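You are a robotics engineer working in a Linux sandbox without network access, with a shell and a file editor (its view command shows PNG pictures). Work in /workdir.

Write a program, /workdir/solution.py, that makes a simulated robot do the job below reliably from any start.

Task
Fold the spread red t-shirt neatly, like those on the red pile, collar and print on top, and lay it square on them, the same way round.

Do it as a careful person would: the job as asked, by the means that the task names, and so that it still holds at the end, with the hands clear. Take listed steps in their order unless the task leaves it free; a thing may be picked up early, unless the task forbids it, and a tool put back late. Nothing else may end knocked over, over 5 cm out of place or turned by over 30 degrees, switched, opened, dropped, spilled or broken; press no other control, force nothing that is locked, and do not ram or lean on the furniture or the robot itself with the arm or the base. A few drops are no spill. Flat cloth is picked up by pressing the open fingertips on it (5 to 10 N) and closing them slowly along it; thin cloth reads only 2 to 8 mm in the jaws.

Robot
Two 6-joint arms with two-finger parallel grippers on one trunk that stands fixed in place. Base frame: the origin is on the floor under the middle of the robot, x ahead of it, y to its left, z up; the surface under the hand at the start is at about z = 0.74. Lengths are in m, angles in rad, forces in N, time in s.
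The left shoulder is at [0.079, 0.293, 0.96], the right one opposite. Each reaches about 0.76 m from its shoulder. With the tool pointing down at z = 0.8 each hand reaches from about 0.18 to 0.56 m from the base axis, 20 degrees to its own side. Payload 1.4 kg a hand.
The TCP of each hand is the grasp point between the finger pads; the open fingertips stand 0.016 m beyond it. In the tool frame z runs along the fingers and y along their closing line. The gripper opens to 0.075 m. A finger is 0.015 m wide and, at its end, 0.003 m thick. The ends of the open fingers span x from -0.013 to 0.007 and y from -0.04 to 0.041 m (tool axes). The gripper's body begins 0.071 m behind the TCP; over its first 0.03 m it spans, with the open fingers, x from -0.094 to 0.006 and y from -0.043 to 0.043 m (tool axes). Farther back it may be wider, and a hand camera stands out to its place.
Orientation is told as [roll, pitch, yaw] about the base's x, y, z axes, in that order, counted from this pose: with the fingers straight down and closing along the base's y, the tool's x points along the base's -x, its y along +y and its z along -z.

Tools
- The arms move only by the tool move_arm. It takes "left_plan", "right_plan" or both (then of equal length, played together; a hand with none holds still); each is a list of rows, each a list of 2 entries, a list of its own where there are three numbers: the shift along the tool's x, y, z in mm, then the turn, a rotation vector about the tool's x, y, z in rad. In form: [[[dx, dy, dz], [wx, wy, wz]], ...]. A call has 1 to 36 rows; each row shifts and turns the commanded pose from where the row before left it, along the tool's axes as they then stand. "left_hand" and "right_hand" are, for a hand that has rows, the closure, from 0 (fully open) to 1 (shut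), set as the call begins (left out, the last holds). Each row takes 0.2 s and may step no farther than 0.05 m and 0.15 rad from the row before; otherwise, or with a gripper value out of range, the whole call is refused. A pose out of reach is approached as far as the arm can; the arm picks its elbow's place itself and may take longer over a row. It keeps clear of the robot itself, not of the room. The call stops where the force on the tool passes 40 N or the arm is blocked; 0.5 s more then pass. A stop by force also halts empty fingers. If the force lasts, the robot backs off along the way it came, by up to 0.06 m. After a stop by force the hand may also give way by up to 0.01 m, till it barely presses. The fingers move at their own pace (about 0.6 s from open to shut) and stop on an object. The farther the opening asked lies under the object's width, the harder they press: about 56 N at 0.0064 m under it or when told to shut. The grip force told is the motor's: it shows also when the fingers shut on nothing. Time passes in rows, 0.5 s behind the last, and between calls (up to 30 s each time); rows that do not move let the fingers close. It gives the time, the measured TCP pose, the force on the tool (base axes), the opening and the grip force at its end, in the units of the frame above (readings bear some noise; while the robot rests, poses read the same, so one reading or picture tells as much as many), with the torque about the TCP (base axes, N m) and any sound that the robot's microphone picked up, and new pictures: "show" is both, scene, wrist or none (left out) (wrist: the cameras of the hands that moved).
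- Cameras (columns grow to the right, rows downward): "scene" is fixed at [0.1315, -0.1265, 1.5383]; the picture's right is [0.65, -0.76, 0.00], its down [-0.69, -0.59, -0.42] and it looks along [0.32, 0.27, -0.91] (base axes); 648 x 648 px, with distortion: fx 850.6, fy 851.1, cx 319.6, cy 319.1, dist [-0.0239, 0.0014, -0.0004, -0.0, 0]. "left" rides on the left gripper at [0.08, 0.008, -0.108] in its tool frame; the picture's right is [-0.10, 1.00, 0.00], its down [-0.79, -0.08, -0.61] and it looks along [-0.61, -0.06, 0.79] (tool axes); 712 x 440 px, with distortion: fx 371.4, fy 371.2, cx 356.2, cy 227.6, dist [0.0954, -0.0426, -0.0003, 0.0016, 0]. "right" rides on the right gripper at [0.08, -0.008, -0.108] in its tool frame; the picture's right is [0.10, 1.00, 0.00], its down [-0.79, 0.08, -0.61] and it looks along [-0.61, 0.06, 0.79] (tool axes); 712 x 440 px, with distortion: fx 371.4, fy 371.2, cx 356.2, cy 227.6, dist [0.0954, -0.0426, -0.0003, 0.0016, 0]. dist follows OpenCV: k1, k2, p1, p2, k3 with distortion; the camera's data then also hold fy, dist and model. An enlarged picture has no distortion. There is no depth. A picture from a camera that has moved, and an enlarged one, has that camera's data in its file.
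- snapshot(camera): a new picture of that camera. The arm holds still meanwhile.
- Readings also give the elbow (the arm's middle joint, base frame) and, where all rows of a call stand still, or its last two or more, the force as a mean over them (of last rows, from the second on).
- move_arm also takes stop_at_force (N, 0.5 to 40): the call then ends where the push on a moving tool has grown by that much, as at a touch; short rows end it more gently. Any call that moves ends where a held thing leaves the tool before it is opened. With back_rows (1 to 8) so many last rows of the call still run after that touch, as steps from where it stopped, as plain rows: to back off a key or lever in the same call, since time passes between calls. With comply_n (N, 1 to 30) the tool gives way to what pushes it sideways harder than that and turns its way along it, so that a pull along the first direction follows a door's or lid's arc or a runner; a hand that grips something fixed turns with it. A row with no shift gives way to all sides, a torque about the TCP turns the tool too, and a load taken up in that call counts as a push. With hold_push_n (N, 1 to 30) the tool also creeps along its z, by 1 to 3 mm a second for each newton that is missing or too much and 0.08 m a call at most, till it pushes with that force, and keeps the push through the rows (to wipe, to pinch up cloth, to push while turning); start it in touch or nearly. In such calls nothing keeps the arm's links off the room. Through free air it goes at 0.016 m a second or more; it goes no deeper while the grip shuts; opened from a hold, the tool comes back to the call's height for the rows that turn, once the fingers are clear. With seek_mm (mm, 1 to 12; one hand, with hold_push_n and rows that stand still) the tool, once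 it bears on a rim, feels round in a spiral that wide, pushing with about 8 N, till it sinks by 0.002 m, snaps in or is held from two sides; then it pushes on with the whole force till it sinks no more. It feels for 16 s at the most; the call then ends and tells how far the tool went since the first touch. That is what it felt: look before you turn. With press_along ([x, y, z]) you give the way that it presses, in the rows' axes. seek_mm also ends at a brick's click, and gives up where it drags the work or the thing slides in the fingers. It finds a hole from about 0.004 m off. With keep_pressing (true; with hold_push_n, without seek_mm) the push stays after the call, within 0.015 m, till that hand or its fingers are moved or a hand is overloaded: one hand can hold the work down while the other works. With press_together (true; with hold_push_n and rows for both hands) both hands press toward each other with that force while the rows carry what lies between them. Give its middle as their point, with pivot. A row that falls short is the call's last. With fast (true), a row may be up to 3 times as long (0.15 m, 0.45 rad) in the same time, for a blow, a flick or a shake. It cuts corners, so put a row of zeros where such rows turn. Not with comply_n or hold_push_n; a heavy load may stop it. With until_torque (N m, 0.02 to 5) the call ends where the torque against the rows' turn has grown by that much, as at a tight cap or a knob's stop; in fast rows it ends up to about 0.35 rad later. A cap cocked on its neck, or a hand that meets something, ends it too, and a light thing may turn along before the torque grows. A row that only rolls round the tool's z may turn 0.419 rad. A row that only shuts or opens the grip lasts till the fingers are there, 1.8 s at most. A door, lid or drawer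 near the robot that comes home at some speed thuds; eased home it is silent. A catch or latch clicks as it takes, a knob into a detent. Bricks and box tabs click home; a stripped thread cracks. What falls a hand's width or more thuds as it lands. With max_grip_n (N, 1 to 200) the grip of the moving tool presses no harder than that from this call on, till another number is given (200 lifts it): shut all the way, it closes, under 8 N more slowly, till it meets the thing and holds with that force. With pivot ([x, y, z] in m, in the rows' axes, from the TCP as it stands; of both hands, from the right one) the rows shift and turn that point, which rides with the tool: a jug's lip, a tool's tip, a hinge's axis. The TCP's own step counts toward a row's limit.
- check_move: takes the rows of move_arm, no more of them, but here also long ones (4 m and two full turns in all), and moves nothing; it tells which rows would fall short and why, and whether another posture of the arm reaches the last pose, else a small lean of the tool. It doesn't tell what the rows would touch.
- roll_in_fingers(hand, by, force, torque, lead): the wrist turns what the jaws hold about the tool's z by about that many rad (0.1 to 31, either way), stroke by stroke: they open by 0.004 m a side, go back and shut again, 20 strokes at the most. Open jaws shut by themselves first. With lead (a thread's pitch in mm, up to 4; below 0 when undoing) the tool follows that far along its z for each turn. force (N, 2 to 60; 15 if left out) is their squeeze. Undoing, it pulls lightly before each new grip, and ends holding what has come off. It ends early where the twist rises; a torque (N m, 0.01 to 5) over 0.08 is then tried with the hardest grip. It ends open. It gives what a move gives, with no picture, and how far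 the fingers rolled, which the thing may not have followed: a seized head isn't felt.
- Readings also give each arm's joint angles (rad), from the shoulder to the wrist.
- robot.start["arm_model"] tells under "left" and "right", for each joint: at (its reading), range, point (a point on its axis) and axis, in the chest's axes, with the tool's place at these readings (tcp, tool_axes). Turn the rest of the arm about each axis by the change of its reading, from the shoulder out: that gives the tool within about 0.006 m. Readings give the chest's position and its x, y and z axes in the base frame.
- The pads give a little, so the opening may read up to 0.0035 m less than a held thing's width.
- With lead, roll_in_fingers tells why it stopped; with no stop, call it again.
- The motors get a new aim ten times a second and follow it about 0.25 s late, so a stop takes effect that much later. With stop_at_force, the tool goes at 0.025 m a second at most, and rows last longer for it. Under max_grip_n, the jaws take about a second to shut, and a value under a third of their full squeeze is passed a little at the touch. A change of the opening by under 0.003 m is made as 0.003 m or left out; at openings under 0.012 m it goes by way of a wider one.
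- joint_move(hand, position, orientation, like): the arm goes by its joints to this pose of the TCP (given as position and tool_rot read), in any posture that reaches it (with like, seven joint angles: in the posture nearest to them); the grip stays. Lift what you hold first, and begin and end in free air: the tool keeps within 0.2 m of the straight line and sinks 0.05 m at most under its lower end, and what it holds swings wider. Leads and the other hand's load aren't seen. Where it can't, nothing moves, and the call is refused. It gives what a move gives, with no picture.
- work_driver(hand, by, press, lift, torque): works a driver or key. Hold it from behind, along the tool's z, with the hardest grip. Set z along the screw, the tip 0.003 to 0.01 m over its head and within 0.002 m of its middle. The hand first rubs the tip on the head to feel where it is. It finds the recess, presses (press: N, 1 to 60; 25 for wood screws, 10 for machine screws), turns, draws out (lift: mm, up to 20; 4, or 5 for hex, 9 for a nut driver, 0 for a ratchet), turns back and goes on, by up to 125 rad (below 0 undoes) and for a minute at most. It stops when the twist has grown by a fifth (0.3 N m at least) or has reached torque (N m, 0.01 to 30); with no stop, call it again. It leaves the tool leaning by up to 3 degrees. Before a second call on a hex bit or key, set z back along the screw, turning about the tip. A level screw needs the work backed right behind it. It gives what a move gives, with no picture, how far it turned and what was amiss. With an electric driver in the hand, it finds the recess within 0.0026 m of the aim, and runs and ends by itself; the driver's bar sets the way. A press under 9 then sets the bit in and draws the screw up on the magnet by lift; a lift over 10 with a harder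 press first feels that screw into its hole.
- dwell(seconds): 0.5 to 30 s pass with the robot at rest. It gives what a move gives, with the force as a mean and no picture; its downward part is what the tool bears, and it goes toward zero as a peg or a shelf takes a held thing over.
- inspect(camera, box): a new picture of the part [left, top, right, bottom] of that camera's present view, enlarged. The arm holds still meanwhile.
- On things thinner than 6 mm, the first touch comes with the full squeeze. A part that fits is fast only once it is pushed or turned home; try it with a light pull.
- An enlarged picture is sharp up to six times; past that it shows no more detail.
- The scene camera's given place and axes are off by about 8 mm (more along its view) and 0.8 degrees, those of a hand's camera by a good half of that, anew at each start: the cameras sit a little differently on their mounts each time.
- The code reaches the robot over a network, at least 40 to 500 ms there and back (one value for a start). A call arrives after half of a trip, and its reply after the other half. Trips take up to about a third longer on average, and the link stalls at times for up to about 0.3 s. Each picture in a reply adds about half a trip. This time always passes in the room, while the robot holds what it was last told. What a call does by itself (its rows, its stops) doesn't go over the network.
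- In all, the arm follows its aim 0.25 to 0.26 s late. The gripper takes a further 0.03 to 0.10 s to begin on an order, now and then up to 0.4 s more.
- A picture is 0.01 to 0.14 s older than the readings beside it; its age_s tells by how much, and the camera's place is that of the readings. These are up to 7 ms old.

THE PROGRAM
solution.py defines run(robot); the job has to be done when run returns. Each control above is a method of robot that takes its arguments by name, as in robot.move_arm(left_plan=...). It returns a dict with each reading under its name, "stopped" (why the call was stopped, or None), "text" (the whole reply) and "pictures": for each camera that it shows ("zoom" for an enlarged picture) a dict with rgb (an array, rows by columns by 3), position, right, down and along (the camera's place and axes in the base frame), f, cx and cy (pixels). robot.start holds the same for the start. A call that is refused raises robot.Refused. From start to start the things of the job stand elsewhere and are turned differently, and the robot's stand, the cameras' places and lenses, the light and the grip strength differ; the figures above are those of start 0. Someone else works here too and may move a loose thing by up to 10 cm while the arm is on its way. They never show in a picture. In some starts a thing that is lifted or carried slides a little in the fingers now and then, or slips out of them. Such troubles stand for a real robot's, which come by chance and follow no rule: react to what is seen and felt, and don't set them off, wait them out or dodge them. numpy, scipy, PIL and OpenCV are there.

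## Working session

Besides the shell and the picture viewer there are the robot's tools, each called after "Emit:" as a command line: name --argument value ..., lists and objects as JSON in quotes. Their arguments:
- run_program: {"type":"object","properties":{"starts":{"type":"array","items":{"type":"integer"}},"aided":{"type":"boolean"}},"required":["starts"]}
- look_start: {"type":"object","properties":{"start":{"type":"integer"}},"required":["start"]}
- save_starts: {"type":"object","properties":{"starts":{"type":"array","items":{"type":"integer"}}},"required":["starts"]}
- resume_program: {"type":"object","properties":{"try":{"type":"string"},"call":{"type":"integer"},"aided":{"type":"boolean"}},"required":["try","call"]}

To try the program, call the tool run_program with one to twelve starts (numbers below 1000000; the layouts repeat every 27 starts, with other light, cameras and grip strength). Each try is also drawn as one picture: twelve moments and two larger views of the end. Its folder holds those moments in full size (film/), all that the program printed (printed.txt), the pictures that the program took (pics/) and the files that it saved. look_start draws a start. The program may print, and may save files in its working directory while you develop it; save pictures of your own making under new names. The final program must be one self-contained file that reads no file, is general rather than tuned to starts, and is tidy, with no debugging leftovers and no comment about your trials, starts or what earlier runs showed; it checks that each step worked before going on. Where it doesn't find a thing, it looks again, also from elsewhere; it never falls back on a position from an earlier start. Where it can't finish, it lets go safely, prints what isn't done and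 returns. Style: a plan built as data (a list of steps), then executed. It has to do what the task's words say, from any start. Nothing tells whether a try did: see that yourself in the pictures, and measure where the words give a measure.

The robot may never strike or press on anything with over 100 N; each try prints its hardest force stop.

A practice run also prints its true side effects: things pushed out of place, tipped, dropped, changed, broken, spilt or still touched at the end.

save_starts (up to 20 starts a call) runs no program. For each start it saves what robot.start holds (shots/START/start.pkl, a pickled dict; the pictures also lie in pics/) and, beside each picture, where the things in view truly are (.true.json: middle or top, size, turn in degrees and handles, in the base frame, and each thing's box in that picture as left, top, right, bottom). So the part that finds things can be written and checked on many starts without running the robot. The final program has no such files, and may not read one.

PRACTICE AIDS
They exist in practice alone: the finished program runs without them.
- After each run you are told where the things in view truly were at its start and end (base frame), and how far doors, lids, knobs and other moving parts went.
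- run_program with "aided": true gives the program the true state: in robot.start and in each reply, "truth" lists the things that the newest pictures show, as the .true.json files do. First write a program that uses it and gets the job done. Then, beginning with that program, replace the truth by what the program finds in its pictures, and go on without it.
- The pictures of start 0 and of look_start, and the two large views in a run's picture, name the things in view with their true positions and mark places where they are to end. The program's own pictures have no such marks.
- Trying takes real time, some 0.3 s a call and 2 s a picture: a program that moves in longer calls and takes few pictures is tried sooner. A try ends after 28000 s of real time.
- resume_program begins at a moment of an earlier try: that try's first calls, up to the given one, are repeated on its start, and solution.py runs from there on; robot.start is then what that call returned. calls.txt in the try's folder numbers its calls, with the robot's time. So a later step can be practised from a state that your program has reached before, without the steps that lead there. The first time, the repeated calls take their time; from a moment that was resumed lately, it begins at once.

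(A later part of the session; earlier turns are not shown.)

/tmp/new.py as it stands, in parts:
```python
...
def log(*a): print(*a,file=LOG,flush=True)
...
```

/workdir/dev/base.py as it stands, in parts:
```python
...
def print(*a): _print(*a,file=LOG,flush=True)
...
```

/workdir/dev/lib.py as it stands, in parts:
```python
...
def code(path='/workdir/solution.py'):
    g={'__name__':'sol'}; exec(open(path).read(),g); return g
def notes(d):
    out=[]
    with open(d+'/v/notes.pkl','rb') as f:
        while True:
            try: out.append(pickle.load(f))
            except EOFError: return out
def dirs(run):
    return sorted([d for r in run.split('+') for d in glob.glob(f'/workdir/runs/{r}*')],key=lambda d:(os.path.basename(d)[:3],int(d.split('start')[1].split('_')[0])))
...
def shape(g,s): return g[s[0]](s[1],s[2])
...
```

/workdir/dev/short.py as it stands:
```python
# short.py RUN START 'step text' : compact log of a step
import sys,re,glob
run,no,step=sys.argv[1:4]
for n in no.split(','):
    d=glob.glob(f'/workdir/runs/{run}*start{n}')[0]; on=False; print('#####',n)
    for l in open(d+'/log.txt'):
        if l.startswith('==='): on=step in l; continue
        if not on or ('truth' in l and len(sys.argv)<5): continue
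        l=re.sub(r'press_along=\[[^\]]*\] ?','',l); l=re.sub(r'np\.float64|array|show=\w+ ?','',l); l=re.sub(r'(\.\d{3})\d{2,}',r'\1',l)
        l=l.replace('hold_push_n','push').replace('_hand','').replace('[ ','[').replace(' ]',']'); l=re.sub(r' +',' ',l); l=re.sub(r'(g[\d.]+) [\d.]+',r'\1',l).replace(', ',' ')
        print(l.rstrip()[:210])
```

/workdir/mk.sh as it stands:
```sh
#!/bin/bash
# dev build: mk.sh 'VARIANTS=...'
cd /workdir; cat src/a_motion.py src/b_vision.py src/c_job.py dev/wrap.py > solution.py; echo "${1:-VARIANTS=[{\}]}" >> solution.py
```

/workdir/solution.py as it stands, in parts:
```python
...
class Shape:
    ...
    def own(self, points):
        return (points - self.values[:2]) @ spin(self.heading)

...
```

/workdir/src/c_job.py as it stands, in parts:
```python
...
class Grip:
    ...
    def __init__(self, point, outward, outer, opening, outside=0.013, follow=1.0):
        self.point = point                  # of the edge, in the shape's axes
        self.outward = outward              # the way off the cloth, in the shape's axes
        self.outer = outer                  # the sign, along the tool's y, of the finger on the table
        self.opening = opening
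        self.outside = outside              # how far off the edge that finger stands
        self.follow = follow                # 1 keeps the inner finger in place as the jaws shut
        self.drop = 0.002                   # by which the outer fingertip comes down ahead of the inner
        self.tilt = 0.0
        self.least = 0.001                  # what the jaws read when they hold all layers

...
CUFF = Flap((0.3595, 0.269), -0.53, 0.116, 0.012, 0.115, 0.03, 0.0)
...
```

Emit:
run_program --starts '[1146,1147,1148,1149,1150,1151,1152,1153,1154,1155,1156,1157]' --aided true

```text
start 1146: the program ran to its end; ended at 126 s after 43 calls; force stops 0; side effects: none; picture: runs/034_start1146/film.png
truly, at the start (base frame, m): small red t-shirt middle [0.49, -0.033, 0.742], its own corners (two of the hem, then the upper outer ends) [[0.274, -0.266, 0.742], [0.198, 0.09, 0.743], [0.556, 0.262, 0.743], [0.672, -0.275, 0.743]], the middle of its top edge [0.709, 0.014, 0.742], 100% lying open; folded red t-shirt middle [0.332, -0.511, 0.771], turned -89.0 degrees; folded red t-shirt middle [0.329, -0.508, 0.75], turned -91.0 degrees
truly, at the end (base frame, m): small red t-shirt middle [0.499, -0.039, 0.748], its own corners (two of the hem, then the upper outer ends) [[0.248, -0.055, 0.754], [0.243, -0.003, 0.754], [0.611, -0.055, 0.777], [0.611, 0.006, 0.751]], the middle of its top edge [0.721, -0.039, 0.742], 50% lying open; folded red t-shirt middle [0.332, -0.511, 0.771], turned -89.0 degrees; folded red t-shirt middle [0.329, -0.508, 0.75], turned -91.0 degrees

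start 1147: the program ran to its end; ended at 100 s after 43 calls; force stops 0; side effects: none; picture: runs/034_start1147/film.png
truly, at the start (base frame, m): small red t-shirt middle [0.432, 0.043, 0.742], its own corners (two of the hem, then the upper outer ends) [[0.173, -0.141, 0.742], [0.171, 0.224, 0.743], [0.558, 0.318, 0.743], [0.56, -0.231, 0.743]], the middle of its top edge [0.656, 0.044, 0.742], 100% lying open; folded red t-shirt middle [0.332, -0.461, 0.771], turned -89.0 degrees; folded red t-shirt middle [0.329, -0.458, 0.75], turned -91.0 degrees
truly, at the end (base frame, m): small red t-shirt middle [0.498, -0.034, 0.748], its own corners (two of the hem, then the upper outer ends) [[0.25, -0.082, 0.754], [0.244, -0.019, 0.758], [0.615, -0.063, 0.758], [0.616, 0.02, 0.755]], the middle of its top edge [0.721, -0.019, 0.742], 53% lying open; folded red t-shirt middle [0.332, -0.461, 0.771], turned -89.0 degrees; folded red t-shirt middle [0.329, -0.458, 0.75], turned -91.0 degrees

start 1148: the program ran to its end; ended at 114 s after 45 calls; force stops 0; side effects: none; picture: runs/034_start1148/film.png
truly, at the start (base frame, m): small red t-shirt middle [0.469, 0.01, 0.742], its own corners (two of the hem, then the upper outer ends) [[0.198, -0.154, 0.742], [0.222, 0.209, 0.743], [0.614, 0.276, 0.743], [0.577, -0.272, 0.743]], the middle of its top edge [0.692, -0.005, 0.742], 100% lying open; folded red t-shirt middle [0.332, -0.461, 0.771], turned -89.0 degrees; folded red t-shirt middle [0.329, -0.458, 0.75], turned -91.0 degrees
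truly, at the end (base frame, m): small red t-shirt middle [0.499, -0.047, 0.747], its own corners (two of the hem, then the upper outer ends) [[0.258, -0.078, 0.76], [0.248, -0.037, 0.758], [0.601, -0.088, 0.767], [0.595, 0.016, 0.759]], the middle of its top edge [0.723, -0.034, 0.742], 53% lying open; folded red t-shirt middle [0.332, -0.461, 0.771], turned -89.0 degrees; folded red t-shirt middle [0.329, -0.458, 0.75], turned -91.0 degrees

start 1149: the program ran to its end; ended at 87 s after 38 calls; force stops 0; side effects: none; picture: runs/034_start1149/film.png
truly, at the start (base frame, m): small red t-shirt middle [0.493, 0.04, 0.742], its own corners (two of the hem, then the upper outer ends) [[0.231, -0.139, 0.742], [0.236, 0.226, 0.743], [0.624, 0.312, 0.743], [0.616, -0.237, 0.743]], the middle of its top edge [0.717, 0.036, 0.742], 100% lying open; folded red t-shirt middle [0.332, -0.461, 0.771], turned -89.0 degrees; folded red t-shirt middle [0.329, -0.458, 0.75], turned -91.0 degrees
truly, at the end (base frame, m): small red t-shirt middle [0.493, -0.034, 0.748], its own corners (two of the hem, then the upper outer ends) [[0.246, -0.065, 0.75], [0.239, -0.02, 0.755], [0.602, -0.064, 0.763], [0.6, 0.013, 0.75]], the middle of its top edge [0.715, -0.018, 0.742], 53% lying open; folded red t-shirt middle [0.332, -0.461, 0.771], turned -89.0 degrees; folded red t-shirt middle [0.329, -0.458, 0.75], turned -91.0 degrees

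start 1150: the program ran to its end; ended at 112 s after 43 calls; force stops 0; side effects: none; picture: runs/034_start1150/film.png
truly, at the start (base frame, m): small red t-shirt middle [0.449, 0.035, 0.742], its own corners (two of the hem, then the upper outer ends) [[0.199, -0.161, 0.742], [0.18, 0.203, 0.743], [0.561, 0.316, 0.743], [0.59, -0.232, 0.743]], the middle of its top edge [0.673, 0.047, 0.742], 100% lying open; folded red t-shirt middle [0.332, -0.461, 0.771], turned -89.0 degrees; folded red t-shirt middle [0.329, -0.458, 0.75], turned -91.0 degrees
truly, at the end (base frame, m): small red t-shirt middle [0.5, -0.039, 0.748], its own corners (two of the hem, then the upper outer ends) [[0.249, -0.07, 0.754], [0.245, -0.014, 0.758], [0.609, -0.08, 0.759], [0.624, 0.004, 0.749]], the middle of its top edge [0.726, -0.035, 0.742], 50% lying open; folded red t-shirt middle [0.332, -0.461, 0.771], turned -89.0 degrees; folded red t-shirt middle [0.329, -0.458, 0.75], turned -91.0 degrees

start 1151: the program ran to its end; ended at 104 s after 44 calls; force stops 0; side effects: none; picture: runs/034_start1151/film.png
truly, at the start (base frame, m): small red t-shirt middle [0.492, 0.136, 0.742], its own corners (two of the hem, then the upper outer ends) [[0.241, -0.058, 0.742], [0.224, 0.306, 0.743], [0.606, 0.416, 0.743], [0.632, -0.132, 0.743]], the middle of its top edge [0.716, 0.147, 0.742], 100% lying open; folded red t-shirt middle [0.332, -0.361, 0.771], turned -89.0 degrees; folded red t-shirt middle [0.329, -0.358, 0.75], turned -91.0 degrees
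truly, at the end (base frame, m): small red t-shirt middle [0.492, -0.041, 0.749], its own corners (two of the hem, then the upper outer ends) [[0.247, -0.084, 0.76], [0.235, -0.018, 0.753], [0.602, -0.056, 0.77], [0.608, -0.005, 0.755]], the middle of its top edge [0.719, -0.029, 0.742], 52% lying open; folded red t-shirt middle [0.332, -0.361, 0.771], turned -89.0 degrees; folded red t-shirt middle [0.329, -0.358, 0.75], turned -91.0 degrees

start 1152: the program ran to its end; ended at 129 s after 43 calls; force stops 0; side effects: none; picture: runs/034_start1152/film.png
truly, at the start (base frame, m): small red t-shirt middle [0.497, 0.03, 0.742], its own corners (two of the hem, then the upper outer ends) [[0.27, -0.191, 0.742], [0.211, 0.169, 0.743], [0.578, 0.321, 0.743], [0.666, -0.22, 0.743]], the middle of its top edge [0.718, 0.066, 0.742], 100% lying open; folded red t-shirt middle [0.332, -0.461, 0.771], turned -89.0 degrees; folded red t-shirt middle [0.329, -0.458, 0.75], turned -91.0 degrees
truly, at the end (base frame, m): small red t-shirt middle [0.499, -0.042, 0.748], its own corners (two of the hem, then the upper outer ends) [[0.246, -0.069, 0.751], [0.246, -0.017, 0.756], [0.615, -0.104, 0.759], [0.615, 0.008, 0.751]], the middle of its top edge [0.722, -0.036, 0.742], 51% lying open; folded red t-shirt middle [0.332, -0.461, 0.771], turned -89.0 degrees; folded red t-shirt middle [0.329, -0.458, 0.75], turned -91.0 degrees

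start 1153: the program ran to its end; ended at 116 s after 45 calls; force stops 0; side effects: none; picture: runs/034_start1153/film.png
truly, at the start (base frame, m): small red t-shirt middle [0.462, 0.013, 0.742], its own corners (two of the hem, then the upper outer ends) [[0.178, -0.128, 0.742], [0.233, 0.233, 0.743], [0.629, 0.266, 0.743], [0.546, -0.277, 0.743]], the middle of its top edge [0.683, -0.02, 0.742], 100% lying open; folded red t-shirt middle [0.332, -0.461, 0.771], turned -89.0 degrees; folded red t-shirt middle [0.329, -0.458, 0.75], turned -91.0 degrees
truly, at the end (base frame, m): small red t-shirt middle [0.501, -0.047, 0.747], its own corners (two of the hem, then the upper outer ends) [[0.254, -0.082, 0.755], [0.249, -0.026, 0.755], [0.617, -0.081, 0.766], [0.625, -0.003, 0.749]], the middle of its top edge [0.724, -0.033, 0.742], 54% lying open; folded red t-shirt middle [0.332, -0.461, 0.771], turned -89.0 degrees; folded red t-shirt middle [0.329, -0.458, 0.75], turned -91.0 degrees

start 1154: the program ran to its end; ended at 116 s after 52 calls; force stops 0; side effects: none; picture: runs/034_start1154/film.png
truly, at the start (base frame, m): small red t-shirt middle [0.491, 0.088, 0.742], its own corners (two of the hem, then the upper outer ends) [[0.25, -0.118, 0.742], [0.215, 0.245, 0.743], [0.592, 0.373, 0.743], [0.643, -0.174, 0.743]], the middle of its top edge [0.714, 0.109, 0.742], 100% lying open; folded red t-shirt middle [0.382, -0.411, 0.771], turned -89.0 degrees; folded red t-shirt middle [0.379, -0.408, 0.75], turned -91.0 degrees
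truly, at the end (base frame, m): small red t-shirt middle [0.495, -0.037, 0.748], its own corners (two of the hem, then the upper outer ends) [[0.244, -0.045, 0.754], [0.244, 0.003, 0.754], [0.606, -0.078, 0.757], [0.601, 0.002, 0.758]], the middle of its top edge [0.721, -0.052, 0.742], 49% lying open; folded red t-shirt middle [0.382, -0.411, 0.771], turned -89.0 degrees; folded red t-shirt middle [0.379, -0.408, 0.75], turned -91.0 degrees

start 1155: the program ran to its end; ended at 117 s after 46 calls; force stops 0; side effects: none; picture: runs/034_start1155/film.png
truly, at the start (base frame, m): small red t-shirt middle [0.464, -0.013, 0.742], its own corners (two of the hem, then the upper outer ends) [[0.21, -0.203, 0.742], [0.199, 0.162, 0.743], [0.583, 0.265, 0.743], [0.599, -0.284, 0.743]], the middle of its top edge [0.688, -0.006, 0.742], 100% lying open; folded red t-shirt middle [0.332, -0.461, 0.771], turned -89.0 degrees; folded red t-shirt middle [0.329, -0.458, 0.75], turned -91.0 degrees
truly, at the end (base frame, m): small red t-shirt middle [0.501, -0.037, 0.746], its own corners (two of the hem, then the upper outer ends) [[0.256, -0.077, 0.753], [0.24, 0.06, 0.751], [0.602, -0.074, 0.761], [0.605, 0.009, 0.748]], the middle of its top edge [0.725, -0.034, 0.742], 58% lying open; folded red t-shirt middle [0.332, -0.461, 0.771], turned -89.0 degrees; folded red t-shirt middle [0.329, -0.458, 0.75], turned -91.0 degrees

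start 1156: the program ran to its end; ended at 108 s after 45 calls; force stops 0; side effects: none; picture: runs/034_start1156/film.png
truly, at the start (base frame, m): small red t-shirt middle [0.46, -0.077, 0.742], its own corners (two of the hem, then the upper outer ends) [[0.165, -0.196, 0.742], [0.248, 0.159, 0.743], [0.646, 0.161, 0.743], [0.521, -0.373, 0.743]], the middle of its top edge [0.678, -0.128, 0.742], 100% lying open; folded red t-shirt middle [0.332, -0.561, 0.771], turned -89.0 degrees; folded red t-shirt middle [0.329, -0.558, 0.75], turned -91.0 degrees
truly, at the end (base frame, m): small red t-shirt middle [0.5, -0.034, 0.748], its own corners (two of the hem, then the upper outer ends) [[0.251, -0.067, 0.753], [0.247, -0.014, 0.755], [0.625, -0.08, 0.769], [0.61, 0.018, 0.755]], the middle of its top edge [0.724, -0.024, 0.742], 51% lying open; folded red t-shirt middle [0.332, -0.561, 0.771], turned -89.0 degrees; folded red t-shirt middle [0.329, -0.558, 0.75], turned -91.0 degrees

start 1157: the program ran to its end; ended at 96 s after 37 calls; force stops 0; side effects: none; picture: runs/034_start1157/film.png
truly, at the start (base frame, m): small red t-shirt middle [0.485, 0.035, 0.742], its own corners (two of the hem, then the upper outer ends) [[0.217, -0.134, 0.742], [0.235, 0.23, 0.743], [0.625, 0.303, 0.743], [0.598, -0.245, 0.743]], the middle of its top edge [0.709, 0.024, 0.742], 100% lying open; folded red t-shirt middle [0.332, -0.461, 0.771], turned -89.0 degrees; folded red t-shirt middle [0.329, -0.458, 0.75], turned -91.0 degrees
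truly, at the end (base frame, m): small red t-shirt middle [0.498, -0.04, 0.747], its own corners (two of the hem, then the upper outer ends) [[0.254, -0.084, 0.756], [0.245, -0.032, 0.757], [0.617, -0.048, 0.758], [0.609, 0.008, 0.752]], the middle of its top edge [0.72, -0.026, 0.742], 54% lying open; folded red t-shirt middle [0.332, -0.461, 0.771], turned -89.0 degrees; folded red t-shirt middle [0.329, -0.458, 0.75], turned -91.0 degrees
```

```bash
cd /workdir/dev; BARE=1 python3 stage.py 034 'fold the left' look last 6 0.0012 -0.02,0.53,-0.155,0.155 && echo ok
```

```text
ok
```

View /workdir/dev/m.png

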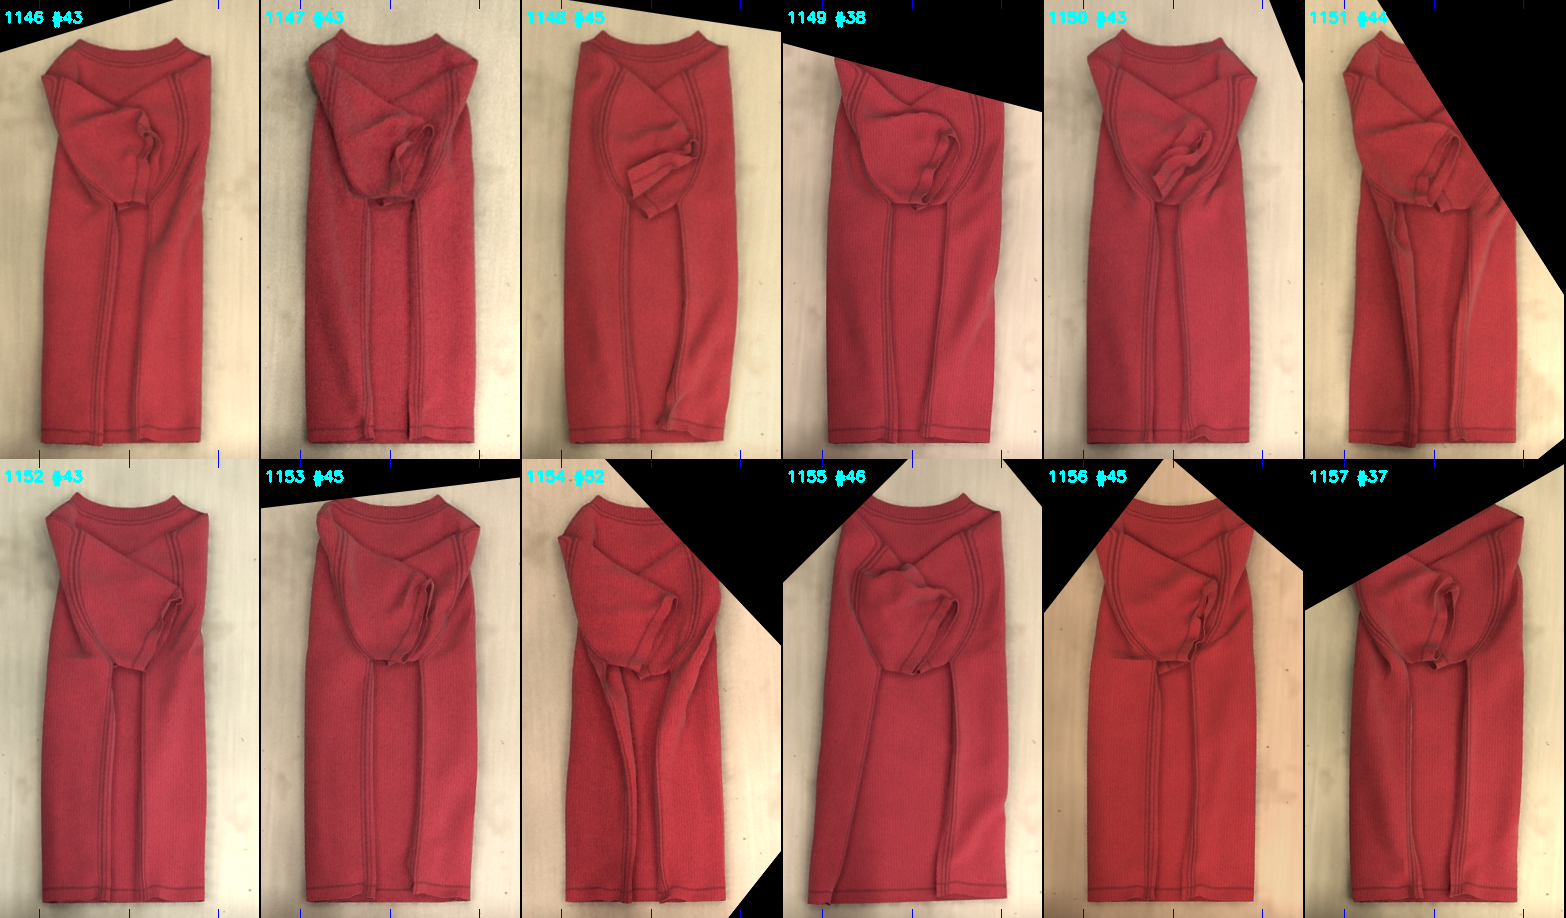

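```bash
cd /workdir/dev && cat raw.py; python3 raw.py 034 'fold the left' arc4,arc6,arc8,arc11 last left 1146,1152,1148,1149,1150 0.55 4 && echo ok; python3 short.py 034 1155 'fold the left'
```

```text
# raw.py RUN 'step' NOTE first|last cams starts scale
from lib import *
run,step,what,which,cams,starts,scale,cols=sys.argv[1:9]; ims=[]
for d in dirs(run):
    if starts!='all' and str(no(d)) not in starts: continue
    cur=None; sel=[]
    for nt in notes(d):
        if nt['what'].startswith('==='): cur=nt['what']
        elif step in cur and nt['what'] in what.split(','): sel.append(nt)
    for w in what.split(','):
      ss=[s for s in sel if s['what']==w]
      for nt in (ss if which=='all' else [ss[0 if which=='first' else -1]]):
        for cam in cams.split(','):
            n=nt['n']
            while not os.path.exists(f'{d}/v/{n:03d}_{cam}.png'): n-=1
            im=bright(cv2.imread(f'{d}/v/{n:03d}_{cam}.png'))
            if len(sys.argv)>9:
                a=[int(x) for x in sys.argv[9].split(',')]; im=im[a[1]:a[3],a[0]:a[2]]
            im=cv2.resize(im,None,fx=float(scale),fy=float(scale),interpolation=cv2.INTER_AREA)
            cv2.putText(im,f'{no(d)} #{n} {w} {cam}',(3,14),0,.45,(255,255,0),1); ims.append(im)
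tile(ims,int(cols))
ok
##### 1155
#33 [88.2] n=18 left=0.52 right=0.52 l [0.595 0.22 0.765] a[0.55 -0.06 0.32] F[-2 0 0] g0.0359 | r [0.258 0.123 0.767] a[-0.04 -0.05 -0.1] F[-4 -7 1] g0.0359
 * approached 0.0 shirt [0.24 -0.055 0.029 1. 1. 0.098 0.106]
 * hover {'left': ([-0.002 0.003]) 'right': ([0.002 -0. ])} shirt [0.24 -0.055 0.029 1. 1. 0.098 0.106]
#34 [90.0] n=3 l [0.592 0.223 0.756] a[0.55 -0.06 0.28] F[-3 1 1] g0.0359 | r [0.261 0.124 0.755] a[-0.07 -0.05 -0.14] F[-4 -5 0] g0.0359
#35 [92.7] n=10 push=6 l [0.595 0.225 0.738] a[0.56 -0.05 0.27] F[-7 1 5] g0.0359 | r [0.26 0.127 0.742] a[-0.07 -0.03 -0.14] F[4 3 5] g0.0359
#36 [94.2] n=4 push=6 l [0.595 0.225 0.738] a[0.56 -0.05 0.27] F[-8 0 5] g0.0359 | r [0.259 0.127 0.741] a[-0.07 -0.04 -0.14] F[1 0 7] g0.0359
#37 [95.7] n=4 push=6 left=1.0 right=1.0 l [0.613 0.215 0.739] a[0.56 -0.08 0.29] F[-6 3 5] g0.0021 | r [0.257 0.114 0.743] a[-0.07 -0.04 -0.15] F[3 4 8] g0.0013
 * pinched {'left': ([0.397 0.249]) 'right': ([0.036 0.169])} {'left': ([0.388 0.251]) 'right': ([0.037 0.163])} shirt [0.231 -0.057 0.058 1. 1. 0.098 0.106]
#38 [98.5] n=7 l [0.601 0.179 0.794] a[0.44 -0.08 0.39] F[-1 0 0] g0.0021 | r [0.252 0.093 0.766] a[0.05 -0.01 -0.02] F[0 -1 0] g0.0
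 > stopped in row 6 (right hand): the held thing left the tool; the commanded pose is now the measured one
#39 [100.6] n=5 l [0.595 0.161 0.82] a[0.37 -0.07 0.4] F[4 -2 -2] g0.0021 | r [0.254 0.088 0.791] a[0.05 -0. -0.01] F[3 4 -1] g0.0
 * arc4 shirt [0.231 -0.057 0.058 1. 1. 0.098 0.106]
#40 [102.7] n=5 l [0.587 0.08 0.846] a[0.05 -0.06 0.5] F[-5 3 -2] g0.0021 | r [0.257 0.047 0.805] a[0.05 -0.01 -0.01] F[1 3 -1] g0.0
 * arc6 shirt [0.231 -0.057 0.058 1. 1. 0.098 0.106]
#41 [105.0] n=6 l [0.594 0. 0.843] a[-0.26 -0.04 0.66] F[-3 3 1] g0.0018 | r [0.257 0.008 0.8 ] a[0.06 -0. -0.01] F[3 5 -1] g0.0
 * arc8 shirt [0.231 -0.057 0.058 1. 1. 0.098 0.106]
#42 [107.5] n=7 l [0.605 -0.054 0.766] a[-0.51 -0.1 0.75] F[-8 4 2] g0.0018 | r [0.257 -0.02 0.764] a[0.03 0.06 -0.12] F[-2 -2 2] g0.0
 * arc11 shirt [0.231 -0.057 0.058 1. 1. 0.098 0.106]
#43 [109.8] n=6 l [0.607 -0.053 0.766] a[-0.51 -0.09 0.75] F[-2 1 2] g0.0018 | r [0.259 -0.019 0.762] a[0.03 0.07 -0.13] F[1 1 -1] g0.0
 * over {'left': ([-0.001 0.001]) 'right': ([0.002 0.001])} shirt [0.231 -0.057 0.058 1. 1. 0.098 0.106]
#44 [111.7] n=4 left=0.73 right=0.73 l [0.61 -0.084 0.773] a[-0.56 -0.16 0.85] F[-8 6 2] g0.02 | r [0.26 -0.04 0.765] a[0.01 0.13 -0.1] F[2 1 0] g0.02
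#45 [113.2] n=3 l [0.611 -0.091 0.86] a[-0.56 -0.19 0.92] F[8 -5 0] g0.02 | r [0.261 -0.046 0.856] a[-0. 0.16 -0.07] F[1 1 -1] g0.02
#46 [116.8] n=14 l [0.329 0.441 0.951] a[-1.1 -0. 0.01] F[2 0 1] g0.02 | r [0.328 -0.439 0.948] a[1.09 0. 0. ] F[-4 1 -1] g0.02
 * found 0.9206 shirt [0.231 -0.057 0.058 0.1 0.1 0.098 0.106]
 * look 0.0 shirt [0.242 -0.038 0.022 0.124 0.09 0.111 0.109]
```

View /workdir/dev/m.png

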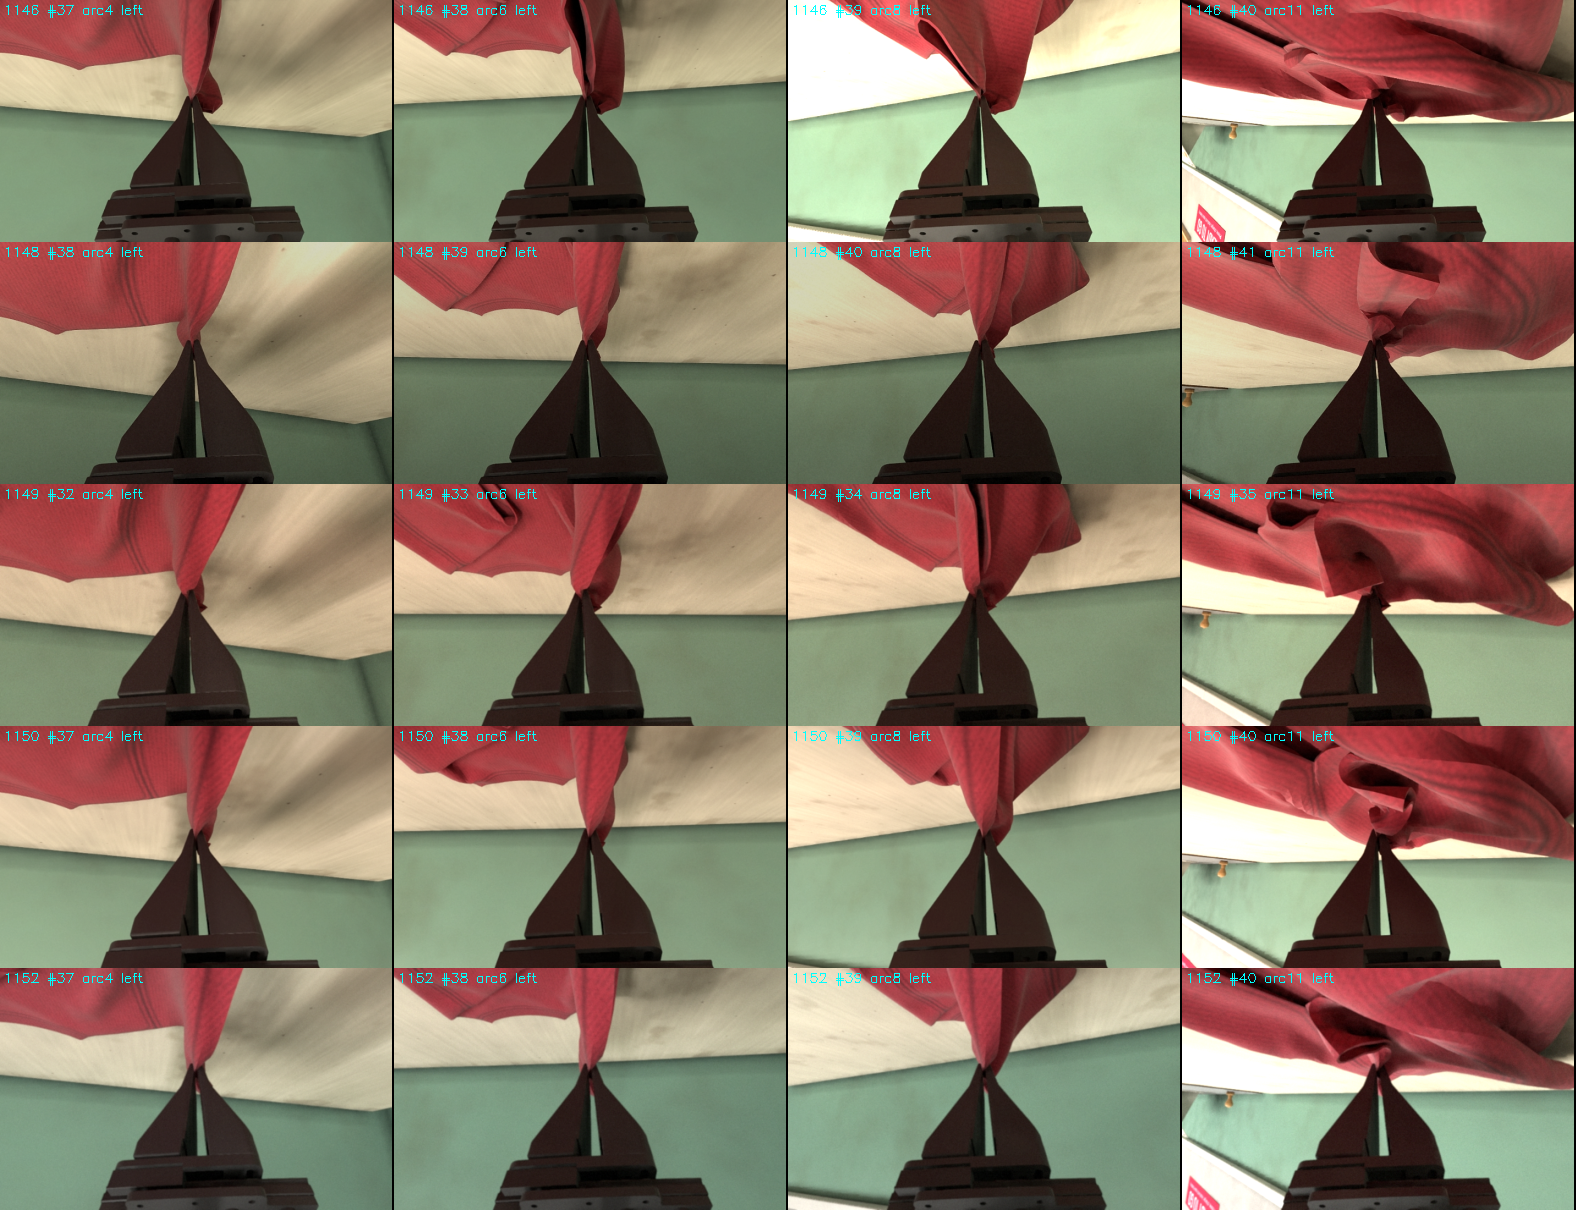

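```bash
cd /workdir/dev && cat lib.py | head -60; cat tstat.py; python3 - <<'E'
import glob,re,collections
for run in ('030','032','033','034'):
    out=collections.Counter()
    for d in sorted(glob.glob(f'/workdir/runs/{run}_start*')):
        on=None; prev=None
        for l in open(d+'/log.txt'):
            if l.startswith('==='): on=l.strip()
            if on and 'side in' in on and 'slide' not in on:
                if l.startswith('#'): prev=l
                if '* pinched' in l:
                    g=re.findall(r'([lr]) \[[^|]*? g([\d.]+)',prev)
                    for h,x in g: out[('cuff' if (h=='l')==('left' in on) else 'seam',round(float(x),4))]+=1
                if 'left the tool' in l: print(d[-9:],on,l.strip()[:80])
    print(run,sorted(out.items()))
E
```

```text
import sys,glob,pickle,json,os,numpy as np,cv2
SRC={}
def code(path='/workdir/solution.py'):
    g={'__name__':'sol'}; exec(open(path).read(),g); return g
def notes(d):
    out=[]
    with open(d+'/v/notes.pkl','rb') as f:
        while True:
            try: out.append(pickle.load(f))
            except EOFError: return out
def dirs(run):
    return sorted([d for r in run.split('+') for d in glob.glob(f'/workdir/runs/{r}*')],key=lambda d:(os.path.basename(d)[:3],int(d.split('start')[1].split('_')[0])))
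def no(d): return int(d.split('start')[1].split('_')[0])
def reading(d,n):
    r=pickle.load(open(f'{d}/v/{n:03d}.pkl','rb'))
    for k,p in r['pictures'].items(): p['rgb']=cv2.imread(f'{d}/v/{n:03d}_{k}.png')[:,:,::-1]
    return r
class Fake:
    def __init__(s,d): s.start=pickle.load(open(f'/workdir/shots/{no(d)%27}/start.pkl','rb'))
def eyes(g,d,note=None):
    b=g['Body'](Fake(d)); e=g['Eyes'](b)
    if note:
        e.errors=note['errors']
        for h,a in b.planner.arms.items(): a.offset=a.errors=e.errors[h][6:]
    return e
def views(e,d,n):
    e.body.reading=reading(d,n); vs=e.views()
    for v in vs: v.rgb=e.body.reading['pictures'][v.name]['rgb']
    return vs
def shape(g,s): return g[s[0]](s[1],s[2])
def rect(v,origin,heading,box,z,res=0.0015):
    # picture with +along upward, +across leftward
    a=np.arange(box[1],box[0],-res); c=np.arange(box[3],box[2],-res)
    A,C=np.meshgrid(a,c,indexing='ij'); u=np.array([np.cos(heading),np.sin(heading)]); w=np.array([-u[1],u[0]])
    P=origin+A[...,None]*u+C[...,None]*w
    px,dep=v.project(np.dstack([P,np.full(A.shape,z)])); px=np.float32(np.clip(px,-9999,9999)); px[dep<0.02]=-99
    im=cv2.remap(np.ascontiguousarray(v.rgb[:,:,::-1]),px[...,0],px[...,1],cv2.INTER_LINEAR)
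    return im,P
def bright(im):
    red=(im[...,2].astype(float)-im[...,1])/(im[...,2]+8.)>0.36
    k=170/np.percentile(im[...,2][red],70) if red.sum()>100 else 1
    return np.clip(im*k,0,255).astype(np.uint8)
def tile(ims,cols,out='/workdir/dev/m.png'):
    h=max(i.shape[0] for i in ims); w=max(i.shape[1] for i in ims)
    ims=[cv2.copyMakeBorder(i,0,h-i.shape[0],0,w-i.shape[1]+2,0) for i in ims]
    while len(ims)%cols: ims.append(ims[0]*0)
    cv2.imwrite(out,np.vstack([np.hstack(ims[i:i+cols]) for i in range(0,len(ims),cols)]))
import sys
from lib import *
print('top z over the support (mm) at the last look of each step')
for d in dirs(sys.argv[1]):
    cur=''; got={}
    for nt in notes(d):
        if nt['what'].startswith('==='): cur=nt['what'][4:]
        elif nt['what'] in('look','laid','end') and nt['truth'].get('small red t-shirt'): got[cur]=nt['truth']['small red t-shirt']
    print(no(d),' '.join(f"{k[:14]}:{int(round(1000*(t['top_z']-(0.74 if t['centre'][2]<0.78 else 0.781))))}/{int(round(1000*(t['centre'][2]-(0.74 if t['centre'][2]<0.78 else 0.781))))}" for k,t in got.items() if 'slide' not in k))
030 [(('cuff', 0.0018), 3), (('cuff', 0.0019), 4), (('cuff', 0.002), 3), (('cuff', 0.0021), 5), (('cuff', 0.0022), 4), (('cuff', 0.0023), 1), (('cuff', 0.0024), 1), (('cuff', 0.0026), 1), (('cuff', 0.0027), 2), (('seam', 0.0015), 1), (('seam', 0.0018), 2), (('seam', 0.0019), 3), (('seam', 0.002), 2), (('seam', 0.0021), 3), (('seam', 0.0022), 5), (('seam', 0.0023), 6), (('seam', 0.0024), 2)]
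032 [(('cuff', 0.0018), 1), (('cuff', 0.0019), 3), (('cuff', 0.002), 5), (('cuff', 0.0021), 4), (('cuff', 0.0022), 5), (('cuff', 0.0023), 1), (('cuff', 0.0024), 2), (('cuff', 0.0025), 1), (('cuff', 0.0027), 1), (('cuff', 0.0031), 1), (('seam', 0.0014), 1), (('seam', 0.0018), 2), (('seam', 0.002), 5), (('seam', 0.0021), 3), (('seam', 0.0022), 7), (('seam', 0.0023), 4), (('seam', 0.0024), 2)]
033 [(('cuff', 0.002), 7), (('cuff', 0.0021), 6), (('cuff', 0.0022), 3), (('cuff', 0.0023), 3), (('cuff', 0.0024), 2), (('cuff', 0.0025), 2), (('cuff', 0.0027), 1), (('seam', 0.0016), 1), (('seam', 0.0017), 1), (('seam', 0.0018), 2), (('seam', 0.0019), 2), (('seam', 0.002), 7), (('seam', 0.0021), 4), (('seam', 0.0022), 3), (('seam', 0.0023), 3), (('seam', 0.0025), 1)]
start1155 === fold the left side in > stopped in row 6 (right hand): the held thing left the tool; the commanded pos
034 [(('cuff', 0.0017), 1), (('cuff', 0.0018), 1), (('cuff', 0.0019), 2), (('cuff', 0.002), 5), (('cuff', 0.0021), 6), (('cuff', 0.0022), 4), (('cuff', 0.0023), 2), (('cuff', 0.0024), 1), (('cuff', 0.0029), 1), (('cuff', 0.003), 1), (('seam', 0.0), 1), (('seam', 0.0013), 1), (('seam', 0.0016), 1), (('seam', 0.0017), 1), (('seam', 0.0019), 3), (('seam', 0.002), 3), (('seam', 0.0021), 8), (('seam', 0.0022), 6), (('seam', 0.0023), 1)]
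```

```bash
cd /workdir/dev && cat > pe.py <<'E'
from lib import *
np.set_printoptions(precision=1,suppress=True,linewidth=200,floatmode='fixed')
for step,k in (('fold the right',1),('fold the left',0)):
    R=[]
    for d in dirs(sys.argv[1]):
        g=code(d+'/solution.py'); cur=''; prev=None; got=None
        for nt in notes(d):
            if nt['what'].startswith('==='): cur=nt['what']; continue
            if nt['what'] in('look','survey') and got is None: prev=nt
            if step in cur and nt['what']=='pinched' and got is None: got=nt
        def f(nt,tr):
            t=tr['truth']['small red t-shirt']; s=shape(g,nt['shapes'][0])
            return np.r_[s.own(np.array(t['neck'][:2])),s.own(np.array(t['own_corners'][k][:2]))]*1000
        base=f(prev,prev); ref=np.array([484,0,0,182]) if k else np.r_[484,0,base[2:]]
        R.append(np.r_[base-ref,f(prev,got)-ref,f(got,got)-ref])
    R=np.array(R); print(step,'neck(a,c) farhem(a,c): before | old estimate at pinch | tracked at pinch'); 
    print(R.mean(0)); print(R.std(0)); print(np.abs(R).max(0))
E
python3 pe.py 032+034
```

```text
fold the right neck(a,c) farhem(a,c): before | old estimate at pinch | tracked at pinch
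[  0.821  -0.763   3.779  -1.403  -1.409 -10.368   1.098 -12.148   0.372  -1.149   4.124   0.351]
[2.400 3.620 2.577 2.848 2.651 5.068 4.048 3.425 2.097 4.163 2.810 3.451]
[ 6.774  9.705  9.191  5.654  9.620 17.649  9.953 18.702  4.951 10.628  8.704  9.500]
fold the left neck(a,c) farhem(a,c): before | old estimate at pinch | tracked at pinch
[-1.680 -0.190  0.000  0.000 -4.554  8.290 -2.626 11.014  0.277 -2.508  2.145  1.883]
[2.553 5.101 0.000 0.000 2.589 5.610 1.901 2.266 3.517 5.280 3.402 2.195]
[ 7.094 13.227  0.000  0.000 11.019 23.255  5.694 14.131 10.220 11.448 12.786  6.094]
```

```bash
cd /workdir && python3 - <<'E'
p='src/c_job.py'; s=open(p).read()
s=''.join(l for l in s.splitlines(True) if 'FILM' not in l)
s=s.replace("self.least = 0.001                  #","self.least = 0.0015                 #")
open(p,'w').write(s)
E
cat > dev/v035.py <<'E'
_V=[dict(arc=0.125,bow=0.01),dict(arc=0.125,line=0.110,wipe=0.02),dict(arc=0.125,line=0.110,wipe=0.02,bow=0.012),dict(arc=0.135),dict(arc=0.115,line=0.108,wipe=0.015,bow=0.01),dict(arc=0.135,line=0.112,wipe=0.02,bow=0.012)]
VARIANTS={1158+i:dict(CUFF=CUFF._replace(**_V[i%6]),plan=lambda P:P[:3]) for i in range(12)}
E
./mk.sh "$(cat dev/v035.py)"; OMP_NUM_THREADS=1 python3 dev/mock2.py 0 2>&1 | grep -E "Not|Could|Error|start|cpu|File|MOCK|miss" | uniq
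```

```text
== start 0
cpu 7.5 sim 243
```

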